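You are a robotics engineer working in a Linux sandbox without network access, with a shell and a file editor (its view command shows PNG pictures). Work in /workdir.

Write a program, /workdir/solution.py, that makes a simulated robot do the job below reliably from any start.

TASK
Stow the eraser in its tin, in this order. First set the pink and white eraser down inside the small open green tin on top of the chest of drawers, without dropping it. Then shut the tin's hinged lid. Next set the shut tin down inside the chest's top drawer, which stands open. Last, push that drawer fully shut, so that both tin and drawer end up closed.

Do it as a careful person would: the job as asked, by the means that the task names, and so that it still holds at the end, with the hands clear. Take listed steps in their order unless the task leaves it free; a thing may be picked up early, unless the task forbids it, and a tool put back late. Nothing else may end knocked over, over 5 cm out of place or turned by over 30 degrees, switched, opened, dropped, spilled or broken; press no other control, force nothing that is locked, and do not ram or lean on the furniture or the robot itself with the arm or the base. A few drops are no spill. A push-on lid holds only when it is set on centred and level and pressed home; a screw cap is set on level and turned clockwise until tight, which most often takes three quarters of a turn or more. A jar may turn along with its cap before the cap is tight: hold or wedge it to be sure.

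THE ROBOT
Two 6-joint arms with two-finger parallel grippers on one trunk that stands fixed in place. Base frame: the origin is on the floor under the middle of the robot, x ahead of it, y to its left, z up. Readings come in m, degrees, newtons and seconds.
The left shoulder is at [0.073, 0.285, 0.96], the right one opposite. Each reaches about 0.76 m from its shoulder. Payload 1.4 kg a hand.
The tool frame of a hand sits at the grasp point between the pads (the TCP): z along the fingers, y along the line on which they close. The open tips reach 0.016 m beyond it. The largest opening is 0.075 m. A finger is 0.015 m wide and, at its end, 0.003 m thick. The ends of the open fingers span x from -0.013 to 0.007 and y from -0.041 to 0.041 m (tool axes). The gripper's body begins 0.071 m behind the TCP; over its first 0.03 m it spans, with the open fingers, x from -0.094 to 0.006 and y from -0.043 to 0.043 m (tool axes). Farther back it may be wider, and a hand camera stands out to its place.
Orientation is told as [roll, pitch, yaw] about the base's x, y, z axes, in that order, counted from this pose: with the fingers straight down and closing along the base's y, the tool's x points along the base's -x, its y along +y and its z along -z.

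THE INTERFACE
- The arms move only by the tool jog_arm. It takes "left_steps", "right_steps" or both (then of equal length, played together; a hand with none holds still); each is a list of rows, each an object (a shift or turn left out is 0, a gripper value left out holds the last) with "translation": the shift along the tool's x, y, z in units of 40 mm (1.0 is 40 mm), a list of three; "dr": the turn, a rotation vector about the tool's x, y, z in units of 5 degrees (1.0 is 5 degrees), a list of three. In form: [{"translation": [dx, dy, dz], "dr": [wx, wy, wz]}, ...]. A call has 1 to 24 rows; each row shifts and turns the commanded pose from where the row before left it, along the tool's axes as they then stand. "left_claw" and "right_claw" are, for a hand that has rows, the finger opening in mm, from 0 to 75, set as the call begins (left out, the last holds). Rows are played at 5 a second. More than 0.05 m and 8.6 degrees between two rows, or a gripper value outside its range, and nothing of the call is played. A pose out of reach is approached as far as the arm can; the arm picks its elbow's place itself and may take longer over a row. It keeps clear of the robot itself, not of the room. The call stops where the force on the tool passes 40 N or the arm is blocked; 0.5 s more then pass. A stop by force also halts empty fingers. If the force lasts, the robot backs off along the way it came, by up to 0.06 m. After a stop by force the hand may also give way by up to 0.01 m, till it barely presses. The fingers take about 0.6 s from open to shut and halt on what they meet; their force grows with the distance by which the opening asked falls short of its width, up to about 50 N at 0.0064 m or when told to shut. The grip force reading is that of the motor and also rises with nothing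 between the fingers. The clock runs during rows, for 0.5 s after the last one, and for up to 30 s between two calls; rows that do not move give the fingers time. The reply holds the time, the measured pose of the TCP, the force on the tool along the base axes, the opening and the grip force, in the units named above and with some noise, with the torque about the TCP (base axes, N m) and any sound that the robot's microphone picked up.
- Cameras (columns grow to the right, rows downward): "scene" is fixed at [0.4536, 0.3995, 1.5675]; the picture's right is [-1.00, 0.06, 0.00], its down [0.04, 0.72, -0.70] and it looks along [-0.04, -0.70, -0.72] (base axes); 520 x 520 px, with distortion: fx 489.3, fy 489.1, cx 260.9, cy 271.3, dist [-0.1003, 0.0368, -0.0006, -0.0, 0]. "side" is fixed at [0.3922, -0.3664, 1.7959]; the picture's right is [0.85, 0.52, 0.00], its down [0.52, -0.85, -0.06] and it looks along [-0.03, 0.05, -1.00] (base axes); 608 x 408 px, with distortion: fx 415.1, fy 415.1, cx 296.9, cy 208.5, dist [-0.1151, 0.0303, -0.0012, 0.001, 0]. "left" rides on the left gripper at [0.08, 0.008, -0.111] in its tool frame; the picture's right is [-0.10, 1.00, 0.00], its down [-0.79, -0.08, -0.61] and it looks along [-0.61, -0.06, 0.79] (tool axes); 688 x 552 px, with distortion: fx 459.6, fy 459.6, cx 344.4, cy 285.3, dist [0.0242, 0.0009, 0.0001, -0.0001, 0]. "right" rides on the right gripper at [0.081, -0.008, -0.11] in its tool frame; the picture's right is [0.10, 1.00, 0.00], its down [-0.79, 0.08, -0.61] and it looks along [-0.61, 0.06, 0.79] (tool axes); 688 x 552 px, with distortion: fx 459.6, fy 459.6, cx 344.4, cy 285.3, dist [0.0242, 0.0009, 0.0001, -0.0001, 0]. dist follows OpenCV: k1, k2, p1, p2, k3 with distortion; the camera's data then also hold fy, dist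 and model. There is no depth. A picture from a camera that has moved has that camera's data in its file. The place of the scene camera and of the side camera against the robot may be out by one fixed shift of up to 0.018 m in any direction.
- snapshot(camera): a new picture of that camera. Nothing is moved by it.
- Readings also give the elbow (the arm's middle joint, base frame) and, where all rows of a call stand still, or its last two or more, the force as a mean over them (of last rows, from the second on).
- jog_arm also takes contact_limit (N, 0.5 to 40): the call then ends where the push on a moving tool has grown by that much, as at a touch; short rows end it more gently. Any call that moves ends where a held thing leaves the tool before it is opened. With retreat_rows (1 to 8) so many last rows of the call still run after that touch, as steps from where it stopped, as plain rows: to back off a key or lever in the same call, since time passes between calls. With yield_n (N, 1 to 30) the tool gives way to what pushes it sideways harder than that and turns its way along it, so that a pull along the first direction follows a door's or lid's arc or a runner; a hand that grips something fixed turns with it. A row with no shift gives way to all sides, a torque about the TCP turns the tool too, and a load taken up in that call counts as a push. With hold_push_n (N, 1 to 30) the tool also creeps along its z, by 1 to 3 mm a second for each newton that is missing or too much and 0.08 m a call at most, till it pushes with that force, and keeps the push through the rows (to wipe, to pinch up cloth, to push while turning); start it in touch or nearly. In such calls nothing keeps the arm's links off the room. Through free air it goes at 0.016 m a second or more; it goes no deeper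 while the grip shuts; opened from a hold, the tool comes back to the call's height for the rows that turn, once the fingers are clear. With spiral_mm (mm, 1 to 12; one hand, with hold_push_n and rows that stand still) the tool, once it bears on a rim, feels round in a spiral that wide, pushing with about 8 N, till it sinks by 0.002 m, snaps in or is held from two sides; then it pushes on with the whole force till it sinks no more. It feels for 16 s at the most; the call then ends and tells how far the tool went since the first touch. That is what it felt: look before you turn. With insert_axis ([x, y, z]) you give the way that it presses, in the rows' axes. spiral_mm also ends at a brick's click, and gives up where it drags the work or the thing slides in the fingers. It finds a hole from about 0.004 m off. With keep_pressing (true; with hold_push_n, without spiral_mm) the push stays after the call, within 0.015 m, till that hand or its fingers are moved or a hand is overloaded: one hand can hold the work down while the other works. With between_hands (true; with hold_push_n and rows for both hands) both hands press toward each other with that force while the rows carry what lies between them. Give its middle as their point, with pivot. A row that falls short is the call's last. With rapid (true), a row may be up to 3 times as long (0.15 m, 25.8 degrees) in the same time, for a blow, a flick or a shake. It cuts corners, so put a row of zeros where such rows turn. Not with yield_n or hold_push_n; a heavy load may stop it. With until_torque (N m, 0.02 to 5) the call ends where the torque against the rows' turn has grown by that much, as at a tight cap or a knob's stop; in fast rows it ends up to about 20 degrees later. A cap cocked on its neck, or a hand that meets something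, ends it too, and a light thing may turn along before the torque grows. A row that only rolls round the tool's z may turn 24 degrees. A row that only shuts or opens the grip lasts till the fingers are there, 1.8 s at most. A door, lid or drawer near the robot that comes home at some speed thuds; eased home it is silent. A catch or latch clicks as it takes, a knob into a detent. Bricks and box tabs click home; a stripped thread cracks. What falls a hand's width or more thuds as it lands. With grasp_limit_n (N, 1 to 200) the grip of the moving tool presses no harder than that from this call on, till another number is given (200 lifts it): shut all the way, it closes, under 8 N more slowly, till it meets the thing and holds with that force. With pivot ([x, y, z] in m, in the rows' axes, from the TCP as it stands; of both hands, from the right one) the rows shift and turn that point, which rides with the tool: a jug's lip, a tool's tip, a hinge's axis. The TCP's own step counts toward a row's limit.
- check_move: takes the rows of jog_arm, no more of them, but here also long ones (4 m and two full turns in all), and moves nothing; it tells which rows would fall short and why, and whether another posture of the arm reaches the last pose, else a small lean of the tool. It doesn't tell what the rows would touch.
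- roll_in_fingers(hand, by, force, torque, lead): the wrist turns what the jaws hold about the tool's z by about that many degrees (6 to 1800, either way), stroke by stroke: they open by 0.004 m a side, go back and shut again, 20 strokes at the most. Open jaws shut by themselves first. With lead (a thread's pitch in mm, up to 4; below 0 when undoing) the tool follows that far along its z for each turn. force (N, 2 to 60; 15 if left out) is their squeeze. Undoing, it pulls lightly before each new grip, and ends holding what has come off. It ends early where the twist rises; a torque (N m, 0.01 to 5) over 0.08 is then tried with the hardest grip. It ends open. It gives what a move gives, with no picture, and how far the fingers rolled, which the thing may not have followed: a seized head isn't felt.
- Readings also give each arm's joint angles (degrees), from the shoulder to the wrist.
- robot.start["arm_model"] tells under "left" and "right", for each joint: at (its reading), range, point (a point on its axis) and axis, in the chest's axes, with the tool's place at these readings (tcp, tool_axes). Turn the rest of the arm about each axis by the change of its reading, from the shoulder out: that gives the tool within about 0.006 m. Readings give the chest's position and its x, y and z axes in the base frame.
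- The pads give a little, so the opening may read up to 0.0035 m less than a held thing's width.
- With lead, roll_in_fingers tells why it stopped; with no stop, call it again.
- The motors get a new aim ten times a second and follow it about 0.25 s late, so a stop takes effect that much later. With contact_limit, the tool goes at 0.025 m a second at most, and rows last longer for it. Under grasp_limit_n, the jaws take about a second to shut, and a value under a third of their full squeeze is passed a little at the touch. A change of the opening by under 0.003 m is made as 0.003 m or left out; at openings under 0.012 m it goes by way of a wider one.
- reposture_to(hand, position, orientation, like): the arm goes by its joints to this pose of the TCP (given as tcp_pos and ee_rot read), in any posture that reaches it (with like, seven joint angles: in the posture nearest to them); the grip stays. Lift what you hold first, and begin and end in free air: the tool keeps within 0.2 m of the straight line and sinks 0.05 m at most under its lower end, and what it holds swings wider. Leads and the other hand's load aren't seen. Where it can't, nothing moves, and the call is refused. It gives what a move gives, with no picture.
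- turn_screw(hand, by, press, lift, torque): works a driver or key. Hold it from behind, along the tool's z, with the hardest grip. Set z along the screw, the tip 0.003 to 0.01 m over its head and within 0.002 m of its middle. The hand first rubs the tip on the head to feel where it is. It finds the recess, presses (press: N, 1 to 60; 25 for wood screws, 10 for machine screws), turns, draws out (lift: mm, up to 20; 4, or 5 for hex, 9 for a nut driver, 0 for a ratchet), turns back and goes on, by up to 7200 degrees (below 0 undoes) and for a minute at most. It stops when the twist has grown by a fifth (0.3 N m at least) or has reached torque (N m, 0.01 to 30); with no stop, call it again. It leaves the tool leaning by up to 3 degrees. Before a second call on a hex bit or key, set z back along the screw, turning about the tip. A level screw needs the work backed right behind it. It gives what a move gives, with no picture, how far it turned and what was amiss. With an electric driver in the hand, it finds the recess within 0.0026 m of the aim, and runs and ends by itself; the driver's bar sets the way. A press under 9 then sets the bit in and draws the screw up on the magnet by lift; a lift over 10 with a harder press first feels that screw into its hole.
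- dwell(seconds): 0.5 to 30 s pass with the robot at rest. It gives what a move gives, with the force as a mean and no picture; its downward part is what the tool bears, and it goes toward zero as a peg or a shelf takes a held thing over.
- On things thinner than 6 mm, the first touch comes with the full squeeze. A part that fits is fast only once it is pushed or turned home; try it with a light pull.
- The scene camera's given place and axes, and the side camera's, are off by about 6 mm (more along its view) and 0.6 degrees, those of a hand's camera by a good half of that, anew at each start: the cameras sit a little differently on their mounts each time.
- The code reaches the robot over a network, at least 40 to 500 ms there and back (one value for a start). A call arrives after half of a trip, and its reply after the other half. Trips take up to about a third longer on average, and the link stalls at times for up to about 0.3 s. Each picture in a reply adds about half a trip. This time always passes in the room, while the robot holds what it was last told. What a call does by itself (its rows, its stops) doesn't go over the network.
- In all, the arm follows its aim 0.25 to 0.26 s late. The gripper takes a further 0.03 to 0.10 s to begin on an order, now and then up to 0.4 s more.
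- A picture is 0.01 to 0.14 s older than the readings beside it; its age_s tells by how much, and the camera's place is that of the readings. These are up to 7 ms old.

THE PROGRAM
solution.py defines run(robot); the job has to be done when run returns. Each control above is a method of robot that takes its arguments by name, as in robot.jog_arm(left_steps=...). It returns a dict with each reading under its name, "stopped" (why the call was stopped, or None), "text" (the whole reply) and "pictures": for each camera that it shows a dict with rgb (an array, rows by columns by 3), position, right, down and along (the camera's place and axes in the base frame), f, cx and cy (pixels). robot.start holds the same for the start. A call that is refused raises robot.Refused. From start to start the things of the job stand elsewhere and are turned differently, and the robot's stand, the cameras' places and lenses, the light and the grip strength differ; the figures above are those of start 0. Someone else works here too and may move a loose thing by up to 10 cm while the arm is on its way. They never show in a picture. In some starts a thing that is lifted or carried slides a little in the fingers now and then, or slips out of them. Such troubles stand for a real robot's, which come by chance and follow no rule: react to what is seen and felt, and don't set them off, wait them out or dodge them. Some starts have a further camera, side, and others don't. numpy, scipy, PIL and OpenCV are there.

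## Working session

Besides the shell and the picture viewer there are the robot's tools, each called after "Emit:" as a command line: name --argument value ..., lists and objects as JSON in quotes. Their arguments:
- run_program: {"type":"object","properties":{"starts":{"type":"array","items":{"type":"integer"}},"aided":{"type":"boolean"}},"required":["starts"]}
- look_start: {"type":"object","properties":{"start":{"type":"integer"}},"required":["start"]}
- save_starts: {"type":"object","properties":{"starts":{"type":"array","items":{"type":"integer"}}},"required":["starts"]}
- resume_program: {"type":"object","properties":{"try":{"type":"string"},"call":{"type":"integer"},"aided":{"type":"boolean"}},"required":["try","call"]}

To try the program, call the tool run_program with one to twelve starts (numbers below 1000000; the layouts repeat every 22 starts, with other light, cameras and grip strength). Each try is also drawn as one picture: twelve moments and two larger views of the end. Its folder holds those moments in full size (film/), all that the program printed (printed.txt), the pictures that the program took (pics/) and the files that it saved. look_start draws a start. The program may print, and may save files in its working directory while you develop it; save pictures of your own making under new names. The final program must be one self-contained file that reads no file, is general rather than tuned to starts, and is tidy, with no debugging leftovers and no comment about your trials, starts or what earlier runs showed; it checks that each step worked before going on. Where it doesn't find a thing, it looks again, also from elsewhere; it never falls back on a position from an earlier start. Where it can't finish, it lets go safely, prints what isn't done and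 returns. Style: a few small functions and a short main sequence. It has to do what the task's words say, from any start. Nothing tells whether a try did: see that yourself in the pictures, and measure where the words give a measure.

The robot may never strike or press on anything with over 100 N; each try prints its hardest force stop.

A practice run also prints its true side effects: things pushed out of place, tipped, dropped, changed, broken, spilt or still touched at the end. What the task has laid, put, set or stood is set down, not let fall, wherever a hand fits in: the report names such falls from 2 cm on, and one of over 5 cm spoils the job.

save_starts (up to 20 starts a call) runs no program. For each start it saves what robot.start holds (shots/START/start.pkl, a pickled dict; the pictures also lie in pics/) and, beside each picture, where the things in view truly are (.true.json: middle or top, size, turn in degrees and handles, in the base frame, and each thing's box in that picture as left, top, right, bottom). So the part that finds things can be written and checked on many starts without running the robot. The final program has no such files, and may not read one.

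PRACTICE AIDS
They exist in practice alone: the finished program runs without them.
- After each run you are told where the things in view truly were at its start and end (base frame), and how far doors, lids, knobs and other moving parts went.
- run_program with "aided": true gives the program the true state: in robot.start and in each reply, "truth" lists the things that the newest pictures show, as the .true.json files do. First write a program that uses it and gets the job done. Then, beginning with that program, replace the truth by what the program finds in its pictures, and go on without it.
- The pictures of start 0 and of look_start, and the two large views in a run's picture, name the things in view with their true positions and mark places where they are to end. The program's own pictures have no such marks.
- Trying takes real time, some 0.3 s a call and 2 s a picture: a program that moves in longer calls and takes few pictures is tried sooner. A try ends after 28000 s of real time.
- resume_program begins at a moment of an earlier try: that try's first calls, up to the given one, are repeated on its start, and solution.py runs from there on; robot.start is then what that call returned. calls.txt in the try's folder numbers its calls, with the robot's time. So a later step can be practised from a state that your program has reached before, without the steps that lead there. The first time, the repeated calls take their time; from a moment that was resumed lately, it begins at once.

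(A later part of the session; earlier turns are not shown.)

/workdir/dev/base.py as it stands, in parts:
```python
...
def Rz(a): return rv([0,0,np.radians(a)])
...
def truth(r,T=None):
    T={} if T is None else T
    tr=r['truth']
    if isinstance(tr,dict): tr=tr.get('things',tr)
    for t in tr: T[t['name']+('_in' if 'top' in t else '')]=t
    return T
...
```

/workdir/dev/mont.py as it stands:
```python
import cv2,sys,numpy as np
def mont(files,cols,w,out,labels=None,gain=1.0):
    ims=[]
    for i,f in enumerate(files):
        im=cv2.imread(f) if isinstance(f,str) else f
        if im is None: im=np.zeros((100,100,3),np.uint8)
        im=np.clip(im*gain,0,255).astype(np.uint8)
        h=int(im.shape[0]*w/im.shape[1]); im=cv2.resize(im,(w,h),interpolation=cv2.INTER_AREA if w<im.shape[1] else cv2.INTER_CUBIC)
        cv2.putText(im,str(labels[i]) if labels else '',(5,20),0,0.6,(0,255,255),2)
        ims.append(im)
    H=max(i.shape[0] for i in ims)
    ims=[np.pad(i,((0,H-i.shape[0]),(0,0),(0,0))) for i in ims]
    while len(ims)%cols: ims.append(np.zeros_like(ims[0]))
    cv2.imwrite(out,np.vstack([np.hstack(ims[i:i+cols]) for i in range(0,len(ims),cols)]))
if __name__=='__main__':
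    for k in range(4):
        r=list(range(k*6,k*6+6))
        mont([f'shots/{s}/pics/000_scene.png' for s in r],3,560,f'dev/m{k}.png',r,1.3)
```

Emit:
run_program --starts '[0,9,7,3]' --aided true

```text
start 0: the program ran to its end; ended at 43 s after 36 calls; force stops 0; side effects: none; picture: runs/006_start0/film.png
truly, at the start (base frame, m): eraser middle [0.369, -0.628, 0.806], turned 113.0 degrees; mint tin top [0.468, -0.501, 0.802], turned 14.0 degrees; mint tin lid middle [0.465, -0.465, 0.849], turned to 105.0 degrees (shut 0.0, open 105.0); mint tin middle [0.468, -0.501, 0.813], turned 4.0 degrees; top chest drawer inside top [0.5, -0.26, 0.653], turned -135.0 degrees; top chest drawer middle [0.458, -0.217, 0.679], slid to 0.17 (shut 0.0, open 0.343); face towel middle [0.636, -0.296, 0.803], its own corners [[0.841, -0.292, 0.803], [0.64, -0.1, 0.806], [0.44, -0.3, 0.803], [0.646, -0.491, 0.803]], 100% lying open
truly, at the end (base frame, m): eraser middle [0.369, -0.628, 0.806], turned 113.0 degrees; mint tin top [0.468, -0.501, 0.802], turned 14.0 degrees; mint tin lid middle [0.465, -0.465, 0.849], turned to 105.0 degrees (shut 0.0, open 105.0); mint tin middle [0.468, -0.501, 0.813], turned 4.0 degrees; top chest drawer inside top [0.5, -0.26, 0.653], turned -135.0 degrees; top chest drawer middle [0.458, -0.217, 0.679], slid to 0.17 (shut 0.0, open 0.343); mug middle [0.502, -0.672, 0.847], turned 165.0 degrees; stapler middle [0.622, -0.552, 0.816], turned 145.0 degrees; face towel middle [0.636, -0.296, 0.803], its own corners [[0.841, -0.292, 0.803], [0.64, -0.1, 0.806], [0.44, -0.3, 0.803], [0.646, -0.491, 0.803]], 100% lying open; stapler arm middle [0.621, -0.551, 0.841], turned to -0.0 degrees (shut 0.0, open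 9.0)
truly, parts that move: mint tin lid turns from 0 (shut) to 105 (open) degrees: 105 at the start, 105 to 105 on the way, 105 at the end; top chest drawer slides from 0 (shut) to 343 (open) mm: 170 at the start, 170 to 170 on the way, 170 at the end; stapler arm turns from 0 (shut) to 9 (open) degrees: -0 at the start, -0 to -0 on the way, -0 at the end; second chest drawer slides from 0 (shut) to 343 (open) mm: 0 at the start, 0 to 0 on the way, 0 at the end
 cmd [ 0.4706 -0.49    0.9379] err [-1.6 -2.   2.9] [-0.2 -0.4 -0.5] q [-19.6  38.4  62.3  72.9   0.6 -72.9] F [ 1.5 -0.9  1.1] w 0.0751 None
tin right t 7.9 cmd [ 0.4696 -0.5011  0.9281] err [ 1.2  0.2 -5.4] [0.2 0.5 0.1] q [ -20.6   37.8   67.4   72.3    0.3 -104.5] F [ 8.  -1.9  0.4] w 0.0751 None
tin right t 10.2 cmd [ 0.4716 -0.49    0.9283] err [-0.9  0.9 -1.6] [0.2 0.4 0.3] q [-20.5  37.7  66.2  64.6   0.8 -44.7] F [-3.9  2.1 -1.2] w 0.0751 None
tin right t 12.7 cmd [ 0.4738 -0.496   0.92  ] err [-1.   0.8  3.2] [-0.4  0.1  0.5] q [-26.2  38.3  65.6  61.    0.1   9.4] F [-6.1  4.4 -0.9] w 0.0751 None
tin right t 14.6 cmd [ 0.4706 -0.4965  0.9213] err [-0.1  1.2  2.8] [-0.5 -0.4  0.5] q [-29.5  45.9  52.8  75.8  -0.2  46.2] F [-6.8  5.3 -2.3] w 0.0751 None
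tin right t 16.3 cmd [ 0.4664 -0.4897  0.9222] err [-0.4  0.8 -4.4] [-0.1  0.8  0.6] q [-30.9  30.   81.7  55.9  -1.   79.8] F [ 6.5 -4.4  1. ] w 0.0751 None
tin right t 17.8 cmd [ 0.4574 -0.5019  0.9309] err [ 2.6 -0.1 -3.4] [0.1 0.1 0.6] q [-32.7  28.2  82.5  59.4  -1.1 103.1] F [0.3 0.4 0. ] w 0.0751 None
tin right t 20.2 cmd [ 0.4706 -0.5039  0.9346] err [-2.1 -1.3  2. ] [-0.1  0.1 -0.6] q [-30.3  32.   73.9  55.2  -1.   36.6] F [-8.5  5.5 -2.9] w 0.0751 None
mid right t 21.7 cmd [ 0.4164 -0.5709  0.9666] err [1.6 1.  2.3] [-0.1 -0.6  0.2] q [-37.1  38.   55.7  71.8  -0.3  -0.7] F [-7.6  6.7 -4.6] w 0.0751 None
mid right t 24.2 cmd [ 0.41   -0.5617  0.9615] err [ 0.5 -1.1  2.5] [-0.2 -0.5 -0.3] q [-31.6  40.5  53.1  82.8   0.2 -64.9] F [-8.3  5.2 -3.3] w 0.0751 None
mid right t 28.5 cmd [ 0.4208 -0.5772  0.9696] err [-0.2  0.4 -5.5] [0.3 0.9 0.6] q [-42.6  40.   54.1  77.7  -0.5  63.2] F [ 0.6  0.6 -0.9] w 0.0751 None
mid right t 31.5 cmd [ 0.4285 -0.5578  0.962 ] err [-0.2 -1.3  2.6] [-0.1 -0.4 -0.5] q [-34.4  42.8  48.4  77.4   0.   -7.5] F [-5.5  3.8 -2.3] w 0.0751 None
edge right t 33.6 cmd [ 0.2718 -0.3938  0.97  ] err [ 1.7 -1.  -0.2] [0.2 0.  0.3] q [-23.6   0.4 106.4  72.3  -0.2  -2.5] F [ 4.2 -2.4  2.4] w 0.0751 None
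edge right t 36.1 cmd [ 0.2736 -0.3745  0.974 ] err [ 0.8  0.3 -0.1] [ 0.1  0.2 -0.5] q [ -9.  -10.6 115.5  69.5   1.  -57.2] F [ 1.  -0.9 -0.7] w 0.0751 None
edge right t 40.4 cmd [ 0.2645 -0.3745  0.9782] err [-0.1 -0.1  0.5] [-0.2  0.3  0.5] q [-32.7 -23.4 124.7  62.3  -3.5  58.5] F [ 2.3 -1.6  3.2] w 0.0751 None
edge right t 43.3 cmd [ 0.2612 -0.3741  0.9729] err [-1.2  0.4 -0.7] [ 0.2  0.  -0.3] q [-18.8 -12.6 116.6  66.    0.1  -7.2] F [-4.3  1.5 -2.8] w 0.0751 None

start 9: the program ran to its end; ended at 47 s after 36 calls; force stops 0; side effects: none; picture: runs/006_start9/film.png
truly, at the start (base frame, m): eraser middle [0.313, -0.6, 0.806], turned -100.0 degrees; mint tin top [0.411, -0.373, 0.802], turned -106.0 degrees; mint tin lid middle [0.443, -0.388, 0.849], turned to 105.0 degrees (shut 0.0, open 105.0); mint tin middle [0.411, -0.373, 0.813], turned -116.0 degrees; top chest drawer inside top [0.5, -0.26, 0.653], turned -135.0 degrees; top chest drawer middle [0.458, -0.217, 0.679], slid to 0.17 (shut 0.0, open 0.343); mug middle [0.502, -0.672, 0.847], turned 165.0 degrees; stapler arm middle [0.621, -0.551, 0.841], turned to -0.0 degrees (shut 0.0, open 9.0); stapler middle [0.622, -0.552, 0.816], turned 145.0 degrees; face towel middle [0.636, -0.296, 0.803], its own corners [[0.841, -0.292, 0.803], [0.64, -0.1, 0.806], [0.44, -0.3, 0.803], [0.646, -0.491, 0.803]], 100% lying open
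truly, at the end (base frame, m): eraser middle [0.313, -0.6, 0.806], turned -100.0 degrees; mint tin top [0.411, -0.373, 0.802], turned -106.0 degrees; mint tin lid middle [0.443, -0.388, 0.849], turned to 105.0 degrees (shut 0.0, open 105.0); mint tin middle [0.411, -0.373, 0.813], turned -116.0 degrees; top chest drawer inside top [0.5, -0.26, 0.653], turned -135.0 degrees; top chest drawer middle [0.458, -0.217, 0.679], slid to 0.17 (shut 0.0, open 0.343); mug middle [0.502, -0.672, 0.847], turned 165.0 degrees; face towel middle [0.636, -0.296, 0.803], its own corners [[0.841, -0.292, 0.803], [0.64, -0.1, 0.806], [0.44, -0.3, 0.803], [0.646, -0.491, 0.803]], 100% lying open; stapler middle [0.622, -0.552, 0.816], turned 145.0 degrees; stapler arm middle [0.621, -0.551, 0.841], turned to -0.0 degrees (shut 0.0, open 9.0)
truly, parts that move: mint tin lid turns from 0 (shut) to 105 (open) degrees: 105 at the start, 105 to 105 on the way, 105 at the end; top chest drawer slides from 0 (shut) to 343 (open) mm: 170 at the start, 170 to 170 on the way, 170 at the end; stapler arm turns from 0 (shut) to 9 (open) degrees: -0 at the start, -0 to -0 on the way, -0 at the end; second chest drawer slides from 0 (shut) to 343 (open) mm: 0 at the start, 0 to 0 on the way, 0 at the end
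4206 -0.3812  0.931 ] err [ 0.1 -0.5 -3.1] [ 0.1  0.7 -0.6] q [ -6.2  24.2  87.   68.5   0.1 -73.8] F [ 5.1 -0.9  1. ] w 0.0749 None
tin right t 7.8 cmd [ 0.41   -0.3798  0.9345] err [ 1.3 -1.3 -2.2] [ 0.5  0.3 -0.6] q [  -5.1    2.   117.5   42.1    2.3 -103. ] F [ 5.3 -0.1  0.5] w 0.0749 None
tin right t 10.3 cmd [ 0.4157 -0.3688  0.9208] err [-0.2  1.4  1.3] [-0.3 -0.2  0.3] q [ -5.3  17.1  97.9  53.9   1.2 -44. ] F [-6.7 -0.1 -2.3] w 0.0749 None
tin right t 12.9 cmd [ 0.429  -0.3732  0.932 ] err [-0.6  1.4  1.9] [-0.5 -0.4  0.6] q [-11.9  33.2  72.1  74.3   0.4   9.2] F [-8.9  2.1 -2. ] w 0.0749 None
tin right t 15.1 cmd [ 0.4168 -0.3739  0.9275] err [ 0.6  0.9 -2.3] [-0.3  0.8  0.5] q [-17.   11.4 105.2  45.1  -1.4  44.3] F [ 5.8 -1.7  0.7] w 0.0749 None
tin right t 17.1 cmd [ 0.4019 -0.3714  0.9202] err [0.  2.  1.8] [-0.1 -0.3  0.7] q [-19.   13.1 103.6  56.1  -0.9  77.1] F [-2.9  2.6 -0.6] w 0.0749 None
tin right t 18.8 cmd [ 0.4159 -0.3805  0.9278] err [ 0.8  0.8 -2.3] [0.2 0.6 0.6] q [-20.   10.1 107.5  52.1  -1.5 101.2] F [ 4.4 -0.7  0.6] w 0.0749 None
tin right t 21.6 cmd [ 0.408  -0.3627  0.9302] err [-0.9 -0.3  1.6] [ 0.1 -0.3 -0.7] q [-14.9  21.   90.1  63.7  -0.6  37.6] F [-2.   0.7 -0.1] w 0.0749 None
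mid right t 23.3 cmd [ 0.3586 -0.4756  0.9724] err [ 4.3  1.6 -6.6] [0.5 0.6 0.1] q [-30.1  16.1  88.5  64.2   0.    1.6] F [ 2.8 -1.1  1.8] w 0.0749 None
mid right t 26.1 cmd [ 0.3727 -0.4906  0.9648] err [0.6 1.2 0.1] [ 0.1 -0.2 -0.5] q [-24.7  17.1  88.3  66.4   0.8 -62.6] F [-0.5  0.   0.1] w 0.0749 None
mid right t 30.9 cmd [ 0.3607 -0.4943  0.9748] err [-0.1  2.4  0.3] [-0.3  0.2  0.4] q [-38.9  20.   82.   75.    0.   62.4] F [-6.2  5.  -3.1] w 0.0749 None
mid right t 34.1 cmd [ 0.3496 -0.488   0.9675] err [ 0.  -0.4 -2.2] [ 0.5  0.2 -0.5] q [-31.7  10.2  96.3  57.    0.2  -9.5] F [ 3.9 -3.2  2.1] w 0.0749 None
edge right t 35.8 cmd [ 0.2754 -0.3801  0.9898] err [ 5.1 -3.5  2.1] [-0.2  0.2 -0.1] q [-20.7  -1.9 103.1  74.8   0.2   0.6] F [ 4.1 -2.3  1.5] w 0.0749 None
edge right t 38.5 cmd [ 0.2759 -0.3763  0.9788] err [ 1.6 -0.7 -0.7] [ 0.3  0.2 -0.3] q [ -8.7 -16.2 119.3  64.5   2.1 -57.4] F [ 3.4 -0.2  1.7] w 0.0749 None
edge right t 43.1 cmd [ 0.2678 -0.3922  0.9805] err [-0.1 -0.1 -0.8] [-0.1  0.5  0.5] q [-35.5 -20.5 122.5  61.7  -3.1  55.7] F [ 1.8 -0.9  1.9] w 0.0749 None
edge right t 46.2 cmd [ 0.2707 -0.3759  0.9853] err [-0.3 -0.2 -1. ] [ 0.3 -0.2 -0.6] q [-18.7  -7.6 109.8  70.6  -0.2  -6.8] F [ 1.1  0.7 -0.6] w 0.0749 None

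start 7: the program ran to its end; ended at 47 s after 36 calls; force stops 0; side effects: none; picture: runs/006_start7/film.png
truly, at the start (base frame, m): eraser middle [0.621, -0.328, 0.806], turned -126.0 degrees; mint tin top [0.517, -0.232, 0.802], turned 7.0 degrees; mint tin lid middle [0.519, -0.196, 0.849], turned to 105.0 degrees (shut 0.0, open 105.0); mint tin middle [0.517, -0.232, 0.813], turned -3.0 degrees; top chest drawer inside top [0.537, -0.03, 0.653], turned -90.0 degrees; top chest drawer middle [0.477, -0.03, 0.679], slid to 0.17 (shut 0.0, open 0.343); wash bowl middle [0.575, 0.285, 0.83], turned 180.0 degrees; hairbrush middle [0.538, 0.16, 0.673], turned -90.0 degrees; face towel middle [0.66, 0.04, 0.803], its own corners [[0.801, 0.188, 0.803], [0.524, 0.182, 0.806], [0.523, -0.101, 0.803], [0.804, -0.091, 0.803]], 100% lying open
truly, at the end (base frame, m): eraser middle [0.621, -0.328, 0.806], turned -126.0 degrees; mint tin top [0.517, -0.232, 0.802], turned 7.0 degrees; mint tin lid middle [0.519, -0.196, 0.849], turned to 105.0 degrees (shut 0.0, open 105.0); mint tin middle [0.517, -0.232, 0.813], turned -3.0 degrees; top chest drawer inside top [0.537, -0.03, 0.653], turned -90.0 degrees; top chest drawer middle [0.477, -0.03, 0.679], slid to 0.17 (shut 0.0, open 0.343); mug middle [0.83, -0.32, 0.847], turned -150.0 degrees; wash bowl middle [0.575, 0.285, 0.83], turned 180.0 degrees; stapler middle [0.83, -0.15, 0.816], turned -170.0 degrees; face towel middle [0.66, 0.04, 0.803], its own corners [[0.801, 0.188, 0.803], [0.524, 0.182, 0.806], [0.523, -0.101, 0.803], [0.804, -0.091, 0.803]], 100% lying open; stapler arm middle [0.829, -0.151, 0.841], turned to -0.0 degrees (shut 0.0, open 9.0); hairbrush middle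 [0.538, 0.16, 0.673], turned -90.0 degrees
truly, parts that move: mint tin lid turns from 0 (shut) to 105 (open) degrees: 105 at the start, 105 to 105 on the way, 105 at the end; top chest drawer slides from 0 (shut) to 343 (open) mm: 170 at the start, 170 to 170 on the way, 170 at the end; stapler arm turns from 0 (shut) to 9 (open) degrees: -0 at the start, -0 to -0 on the way, -0 at the end
2.1   0.7 -37.9] F [12.   1.5  1.8] w 0.075 None
tin right t 7.8 cmd [ 0.5208 -0.2301  0.9253] err [ 0.1 -2.2  4.5] [ 0.2 -0.6 -0.5] q [ 13.7  46.   51.6  78.8   0.3 -74.3] F [-9.6 -2.5 -2.6] w 0.075 None
tin right t 9.4 cmd [ 0.5188 -0.2429  0.93  ] err [ 0.6  0.9 -4.3] [-0.3  0.5 -0.1] q [  12.5   42.8   58.1   79.6    0.1 -105.9] F [5.9 2.4 1.4] w 0.075 None
tin right t 11.9 cmd [ 0.5303 -0.2307  0.9251] err [-0.   1.1  5.1] [ 0.3 -0.3  0.5] q [ 12.4  51.2  41.8  79.6   0.2 -46.5] F [-0.8 -0.1 -0.4] w 0.075 None
tin right t 14.4 cmd [ 0.5251 -0.2371  0.9323] err [0.3 0.4 4.2] [-0.1 -0.8  0.3] q [ 7.  53.4 35.8 82.   0.1  8.2] F [-9.7 -0.6 -2.8] w 0.075 None
tin right t 16.4 cmd [ 0.5106 -0.2356  0.9329] err [-0.5  1.4 -4.7] [-0.3  0.9  0.4] q [ 4.1 37.7 65.9 64.3 -0.8 45.3] F [11.4  1.9  1.8] w 0.075 None
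tin right t 18.2 cmd [ 0.517  -0.2233  0.9224] err [-0.1  0.7  4.8] [ 0.  -0.4  0.3] q [ 4.  40.  62.9 70.8 -0.6 80.4] F [-10.4  -0.7  -1.5] w 0.075 None
tin right t 20.1 cmd [ 0.5094 -0.2352  0.9397] err [ 0.   2.3 -3.8] [-0.1  0.6  0.5] q [  2.9  32.8  72.9  68.   -0.6 103.9] F [9.  0.9 1.9] w 0.075 None
tin right t 22.7 cmd [ 0.5141 -0.2354  0.9216] err [-2.5 -1.8  3.6] [ 0.  -0.1 -0.5] q [ 4.4 40.6 61.5 66.9 -0.6 36.6] F [-12.4  -0.7  -2.4] w 0.075 None
mid right t 24.6 cmd [ 0.562  -0.2902  0.9704] err [-0.7  3.6  4.1] [ 0.2 -0.7 -0.2] q [ 1.6 48.9 36.1 74.3  0.  -0.4] F [-9.9  0.3 -4.5] w 0.075 None
mid right t 27.2 cmd [ 0.5757 -0.2813  0.9707] err [-0.7  0.1 -7.1] [ 0.2  0.9 -0.4] q [  6.9  47.9  42.   73.    1.3 -65.1] F [-4.1  0.  -3. ] w 0.075 None
mid right t 31.7 cmd [ 0.5721 -0.281   0.9769] err [-1.3  2.   3.5] [-0.4 -0.2  0.6] q [-2.4 50.6 32.8 80.4 -1.  64.8] F [-7.3  0.2 -2.4] w 0.075 None
mid right t 34.9 cmd [ 0.5597 -0.2991  0.9606] err [ 0.7  0.7 -1.2] [ 0.3  0.2 -0.3] q [  1.2  55.6  26.5  81.1   0.  -10.8] F [-4.1  0.3 -2.6] w 0.075 None
edge right t 36.5 cmd [ 0.4477 -0.2742  0.9836] err [ 0.8  0.4 -0.3] [0.  0.3 0.2] q [ 3.8 33.4 59.9 82.   0.   0.7] F [8.7 0.1 2.7] w 0.075 None
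edge right t 39.2 cmd [ 0.4575 -0.2749  0.976 ] err [ 0.8 -0.5 -1.8] [ 0.2  0.3 -0.3] q [  9.1  32.9  63.3  83.   -0.1 -63.5] F [6.6 0.8 1.7] w 0.075 None
edge right t 43.6 cmd [ 0.4703 -0.2836  0.9784] err [-1.2  2.6  3.2] [-0.1 -0.   0.4] q [-2.9 33.4 60.8 82.8 -0.2 63.8] F [-7.6  0.5 -1.8] w 0.075 None
edge right t 46.7 cmd [ 0.4558 -0.2782  0.9794] err [ 0.1 -0.5 -2.9] [ 0.1  1.  -0.4] q [ 4.  28.7 68.4 72.8  0.1 -8.4] F [3.7 0.4 0.6] w 0.075 None

start 3: the program ran to its end; ended at 45 s after 36 calls; force stops 0; side effects: none; picture: runs/006_start3/film.png
truly, at the start (base frame, m): eraser middle [0.405, -0.48, 0.806], turned 80.0 degrees; mint tin top [0.449, -0.35, 0.802], turned 151.0 degrees; mint tin lid middle [0.427, -0.378, 0.849], turned to 105.0 degrees (shut 0.0, open 105.0); mint tin middle [0.449, -0.35, 0.813], turned 141.0 degrees; top chest drawer middle [0.528, -0.147, 0.679], slid to 0.17 (shut 0.0, open 0.343); mug middle [0.573, -0.601, 0.847], turned 165.0 degrees
truly, at the end (base frame, m): eraser middle [0.405, -0.48, 0.806], turned 80.0 degrees; mint tin top [0.449, -0.35, 0.802], turned 151.0 degrees; mint tin lid middle [0.427, -0.378, 0.849], turned to 105.0 degrees (shut 0.0, open 105.0); mint tin middle [0.449, -0.35, 0.813], turned 141.0 degrees; top chest drawer middle [0.528, -0.147, 0.679], slid to 0.17 (shut 0.0, open 0.343); mug middle [0.573, -0.601, 0.847], turned 165.0 degrees; stapler middle [0.693, -0.481, 0.816], turned 145.0 degrees; stapler arm middle [0.692, -0.48, 0.841], turned to -0.0 degrees (shut 0.0, open 9.0); face towel middle [0.707, -0.226, 0.803], its own corners [[0.912, -0.221, 0.803], [0.711, -0.029, 0.806], [0.51, -0.229, 0.803], [0.716, -0.421, 0.803]], 100% lying open
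truly, parts that move: mint tin lid turns from 0 (shut) to 105 (open) degrees: 105 at the start, 105 to 105 on the way, 105 at the end; top chest drawer slides from 0 (shut) to 343 (open) mm: 170 at the start, 170 to 170 on the way, 170 at the end; stapler arm turns from 0 (shut) to 9 (open) degrees: -0 at the start, -0 to -0 on the way, -0 at the end
2] w 0.075 None
tin right t 6.9 cmd [ 0.4585 -0.3405  0.9235] err [-0.8 -1.9  1.4] [ 0.3 -0.4 -0.6] q [  0.4  20.3  94.   53.4   1.2 -71.7] F [-6.2 -0.9 -2.1] w 0.075 None
tin right t 8.5 cmd [ 0.457  -0.3512  0.9237] err [-1.9  0.1  1.8] [ 0.1 -0.3 -0.2] q [  -1.1   23.8   88.3   65.6    0.2 -103.7] F [-6.   1.2 -1.6] w 0.075 None
tin right t 10.9 cmd [ 0.4381 -0.3493  0.9287] err [ 0.8  1.3 -1.7] [0.2 0.7 0.4] q [ -2.2  21.   91.5  56.3   0.8 -45.3] F [4.9 1.3 0.6] w 0.075 None
tin right t 13.3 cmd [ 0.4408 -0.3445  0.9272] err [-0.4  0.4  3.3] [-0.3 -0.4  0.3] q [-7.7 25.9 83.1 61.6  0.1  9.3] F [-2.7  0.1 -0.2] w 0.075 None
tin right t 15.2 cmd [ 0.4418 -0.3461  0.9364] err [-0.7  1.4 -1.8] [-0.2  0.7  0.5] q [-11.8  18.5  93.5  53.8  -1.   45.1] F [3.3 0.  1.3] w 0.075 None
tin right t 17.0 cmd [ 0.4494 -0.3429  0.9262] err [-2.   1.4  2.1] [ 0.3 -0.4  0.4] q [-12.6  27.8  81.7  70.1  -0.3  79.3] F [-6.1  1.9 -1.5] w 0.075 None
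tin right t 18.7 cmd [ 0.4472 -0.3387  0.9311] err [ 0.2 -1.1 -1.6] [-0.2  0.3  0.3] q [-13.2   8.2 111.6  41.7  -2.3 104.2] F [ 1.3 -0.4 -0.3] w 0.075 None
tin right t 21.3 cmd [ 0.447  -0.3501  0.9283] err [-0.8  0.5  2. ] [ 0.1 -0.7 -0.3] q [-11.6  21.5  90.   54.9  -1.1  36.2] F [-7.  -0.3 -1.9] w 0.075 None
mid right t 22.9 cmd [ 0.4341 -0.4232  0.9747] err [-0.5  4.3  0.5] [ 0.2 -0.4 -0.2] q [-17.7  26.3  72.3  70.1  -0.2  -0.1] F [-5.2  2.5 -3.8] w 0.075 None
mid right t 25.5 cmd [ 0.4371 -0.4088  0.9782] err [1.4 0.9 1.5] [ 0.3 -0.7 -0.7] q [-10.2  26.4  71.9  76.1   0.1 -62.1] F [ 1.6 -1.4  0.8] w 0.075 None
mid right t 29.9 cmd [ 0.4114 -0.4167  0.9793] err [ 0.2 -0.7 -1.4] [-0.1  0.4  0.5] q [-25.   15.9  87.1  66.4  -1.1  62. ] F [2.  0.  2.2] w 0.075 None
mid right t 32.9 cmd [ 0.4263 -0.4172  0.9794] err [-0.5  0.   2.8] [ 0.2 -0.4 -0.4] q [-16.8  32.2  62.1  81.4  -0.2  -9. ] F [ 1.7 -1.9  1.4] w 0.075 None
edge right t 34.5 cmd [ 0.3358 -0.3134  0.9793] err [ 2.1  0.  -1.1] [ 0.1  0.1 -0.1] q [-2.7  4.5 99.5 69.1  0.  -0.6] F [ 5.  -0.5  1.9] w 0.075 None
edge right t 37.1 cmd [ 0.3489 -0.3091  0.9795] err [ 1.  -1.3  0. ] [ 0.4 -0.1 -0.5] q [  5.7   4.1 100.3  71.5   0.1 -61.8] F [-1.3 -0.3 -1.4] w 0.075 None
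edge right t 41.4 cmd [ 0.3254 -0.3198  0.9778] err [ 0.5 -0.2  0.2] [0.  0.2 0.3] q [-12.6   1.4 103.5  73.2  -0.3  59.1] F [2.3 0.1 0.6] w 0.075 None
edge right t 44.4 cmd [ 0.3281 -0.3127  0.9735] err [-0.  -0.7 -0.2] [ 0.3  0.4 -0.7] q [ -1.2  -6.7 111.9  58.2   0.4  -8.5] F [2.2 0.3 0.5] w 0.075 None
```

```bash
cd /workdir; python3 -c "
import sys,pickle; sys.path.insert(0,'dev')
from mont import mont
import numpy as np
L=pickle.load(open('runs/006_start9/log.pkl','rb'))[1:]
ims=[list(l[3]['pictures'].values())[0]['rgb'][...,::-1] for l in L]
g=lambda i:(255*(i/255.)**0.8).astype(np.uint8)
k=[0,2,5,8,10,14]
mont([g(ims[i]) for i in k],3,620,'dev/m0.png',k)
"
```

```text
(no output)
```

View /workdir/dev/m0.png

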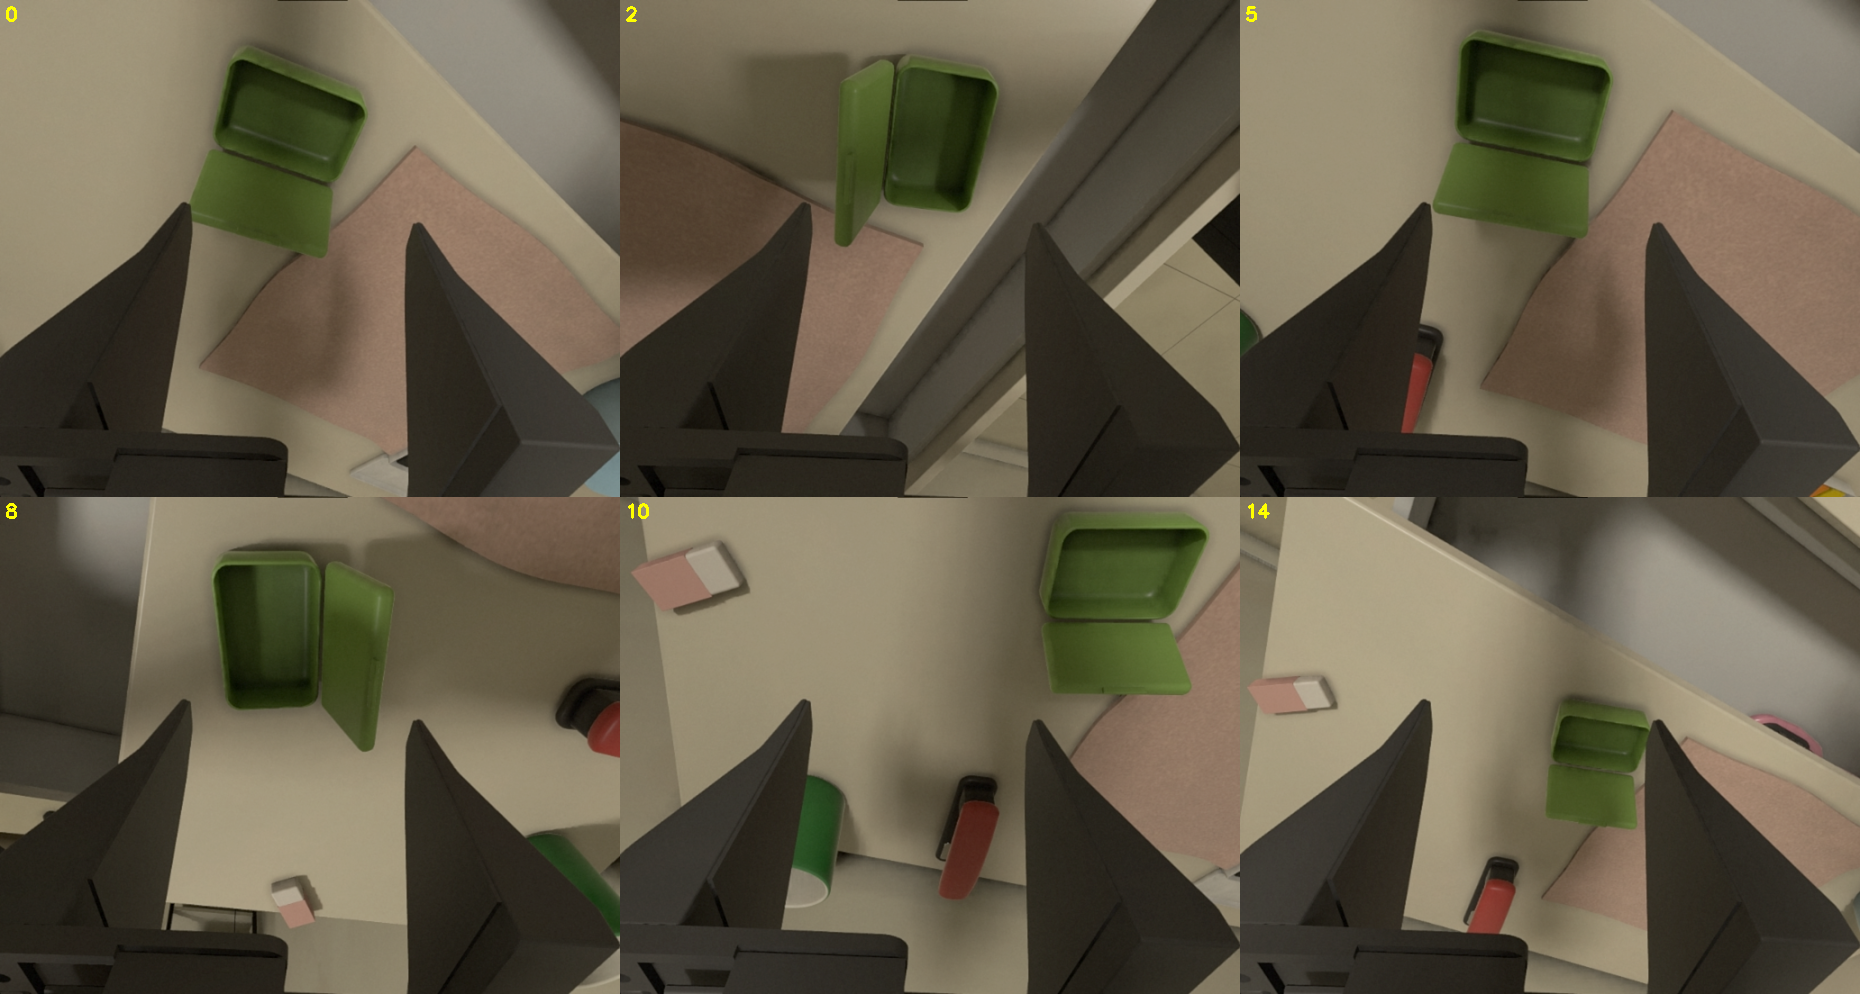

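```bash
cd /workdir; cat > dev/crops.py <<'E'
import sys,pickle; sys.path.insert(0,'dev')
from mont import mont
from base import *
def proj(p,X):
    d=np.array(X)-p['position'];z=d@p['along'];return np.array([p['cx']+p['f']*(d@p['right'])/z,p['cy']+p['f']*(d@p['down'])/z]),z
out=[];lab=[]
for s in (9,3,0,7):
    L=pickle.load(open(f'runs/006_start{s}/log.pkl','rb'));T=truth(L[0][3])
    for i,l in enumerate(L[1:]):
        p=l[3]['pictures']['right'];uv,z=proj(p,T['eraser']['centre'])
        if 60<uv[0]<630 and 60<uv[1]<230:
            r=int(0.055*460/z);im=cv2.getRectSubPix(p['rgb'],(2*r,2*r),tuple(map(float,uv)))[...,::-1]
            out.append(im);lab.append(f'{s}.{i}')
mont(out[:15],5,330,'dev/m0.png',lab,1.3)
E
python3 dev/crops.py
```

```text
(no output)
```

View /workdir/dev/m0.png

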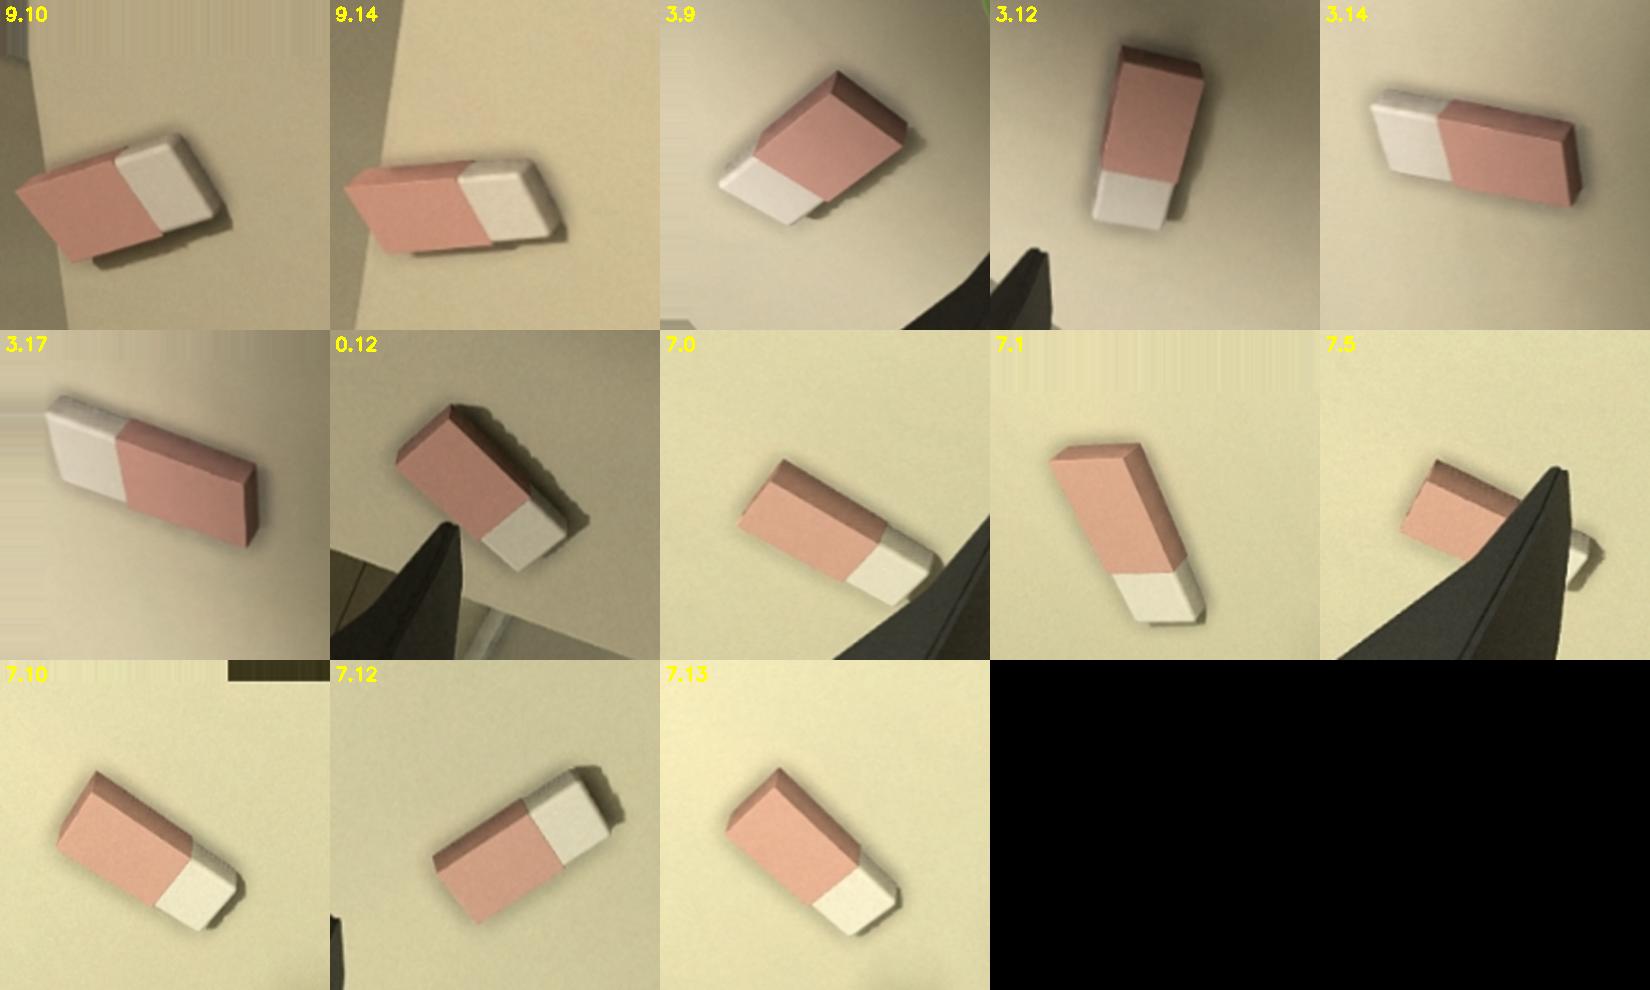

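```bash
cd /workdir; cat > dev/ds.py <<'E'
import sys,pickle,json,glob; sys.path.insert(0,'dev')
from mont import mont
from base import *
def load(s):
    T={}
    for f in glob.glob(f'shots/{s}/pics/*.true.json'):
        for t in json.load(open(f))['things']: T[t['name']+('_in' if 'top' in t else '')]=t
    return pickle.load(open(f'shots/{s}/start.pkl','rb')),T
def chestframe(T):
    ax=np.array(T['top chest drawer']['axis']);H=np.mean(T['top chest drawer']['handles'],0);H[2]=0
    yaw=np.round(np.degrees(np.arctan2(-ax[1],-ax[0])));return H,Rz(yaw)
def project(p,X):
    d=np.asarray(X)-p['position'];z=d@p['along'];x=d@p['right']/z;y=d@p['down']/z
    k1,k2,p1,p2,k3=p['dist'];r=x*x+y*y;g=1+r*(k1+r*k2)
    return np.stack([p['cx']+p['f']*(x*g+2*p1*x*y+p2*(r+2*x*x)),p['cy']+p['fy']*(y*g+p1*(r+2*y*y)+2*p2*x*y)],-1)
E
cat > dev/rect.py <<'E'
from ds import *
u=np.arange(-.05,.65,.001);v=np.arange(.48,-.48,-.001)
outs=[]
for z in (.8,.76):
  acc=[]
  for s in range(40):
    d,T=load(s);H,R=chestframe(T)
    U,V=np.meshgrid(u[::-1],v,indexing='ij');X=np.stack([U,V,U*0+z],-1)@R.T+H
    p=d['pictures']['side'];uv=project(p,X).astype(np.float32)
    im=cv2.remap(p['rgb'],uv[...,0],uv[...,1],1).astype(np.float32);im[im.sum(-1)==0]=np.nan
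    acc.append((im/np.nanmedian(im[250:400,600:800],(0,1))*[170,160,130]).astype(np.float16))
  m=np.clip(np.nanmedian(np.array(acc),0),0,255).astype(np.uint8)[...,::-1].copy()
  for k in np.arange(0,.65,.1): cv2.putText(m,'%.1f-'%k,(0,int((.65-k)*1000)+4),0,.4,(0,255,255))
  for k in np.arange(-.4,.41,.1): cv2.putText(m,'|%.1f'%k,(int((.48-k)*1000)-2,12),0,.4,(0,255,255))
  outs.append(m)
cv2.imwrite('dev/m0.png',np.hstack(outs))
E
python3 dev/rect.py 2>/dev/null
```

```text
(no output)
```

View /workdir/dev/m0.png

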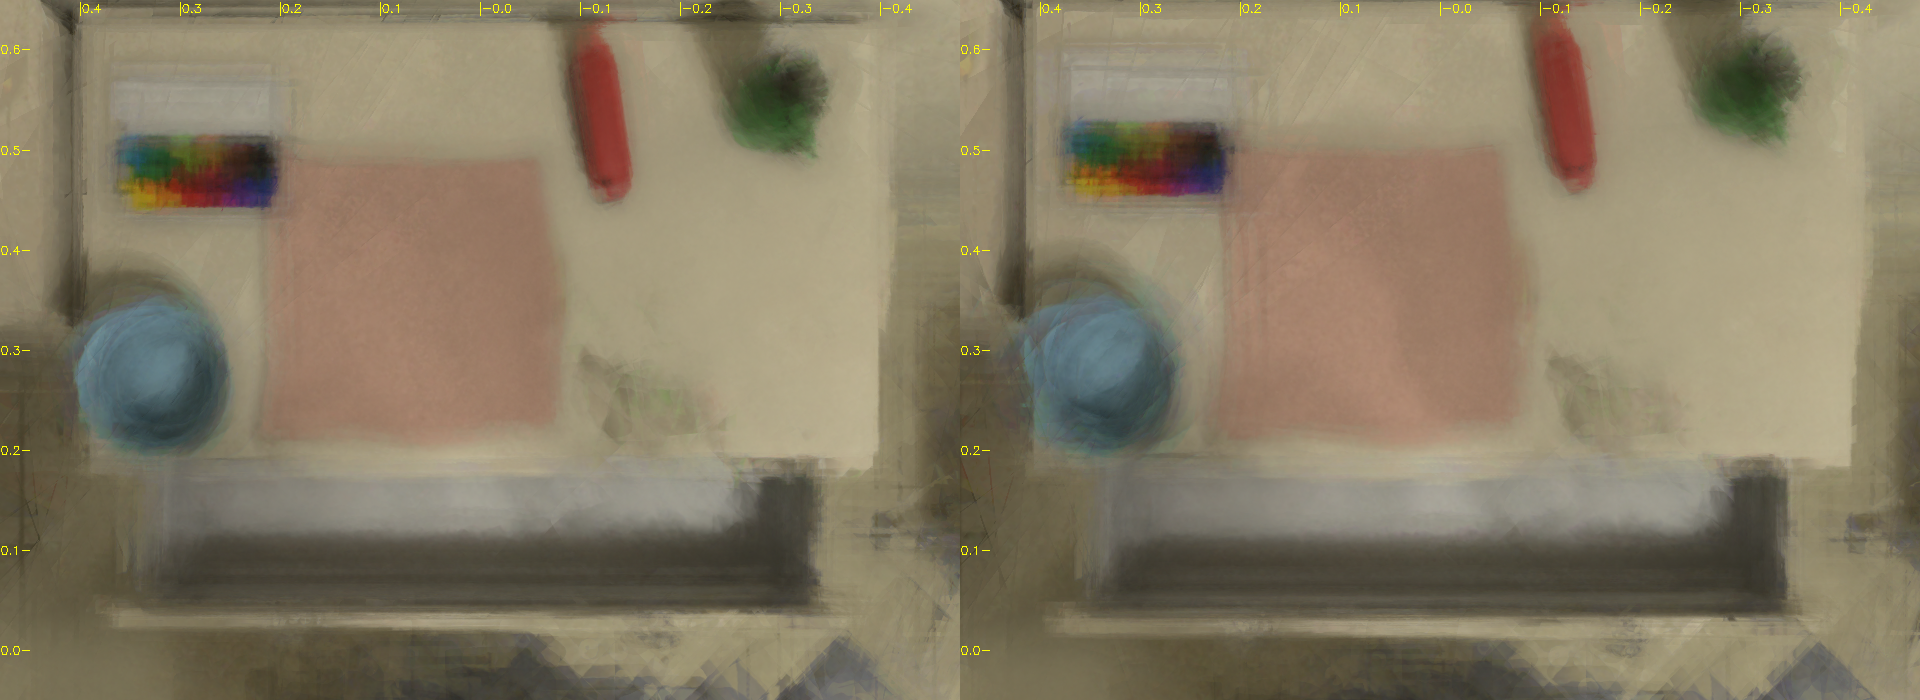

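```bash
cd /workdir; python3 -c "
import sys,pickle; sys.path.insert(0,'dev')
from ds import *
L=pickle.load(open('runs/006_start9/log.pkl','rb'))[1:]
L2=pickle.load(open('runs/006_start3/log.pkl','rb'))[1:]
g=lambda i:(255*(i/255.)**0.7).astype(np.uint8)[...,::-1]
a=[g(L[i][3]['pictures']['right']['rgb']) for i in (2,8,15,17)]+[g(L2[i][3]['pictures']['right']['rgb']) for i in (0,14,16)]
mont([a[0][30:310,190:470],a[1][30:310,200:480],a[4][0:280,200:480],a[2],a[3],a[6]],3,620,'dev/m0.png')
"
```

```text
(no output)
```

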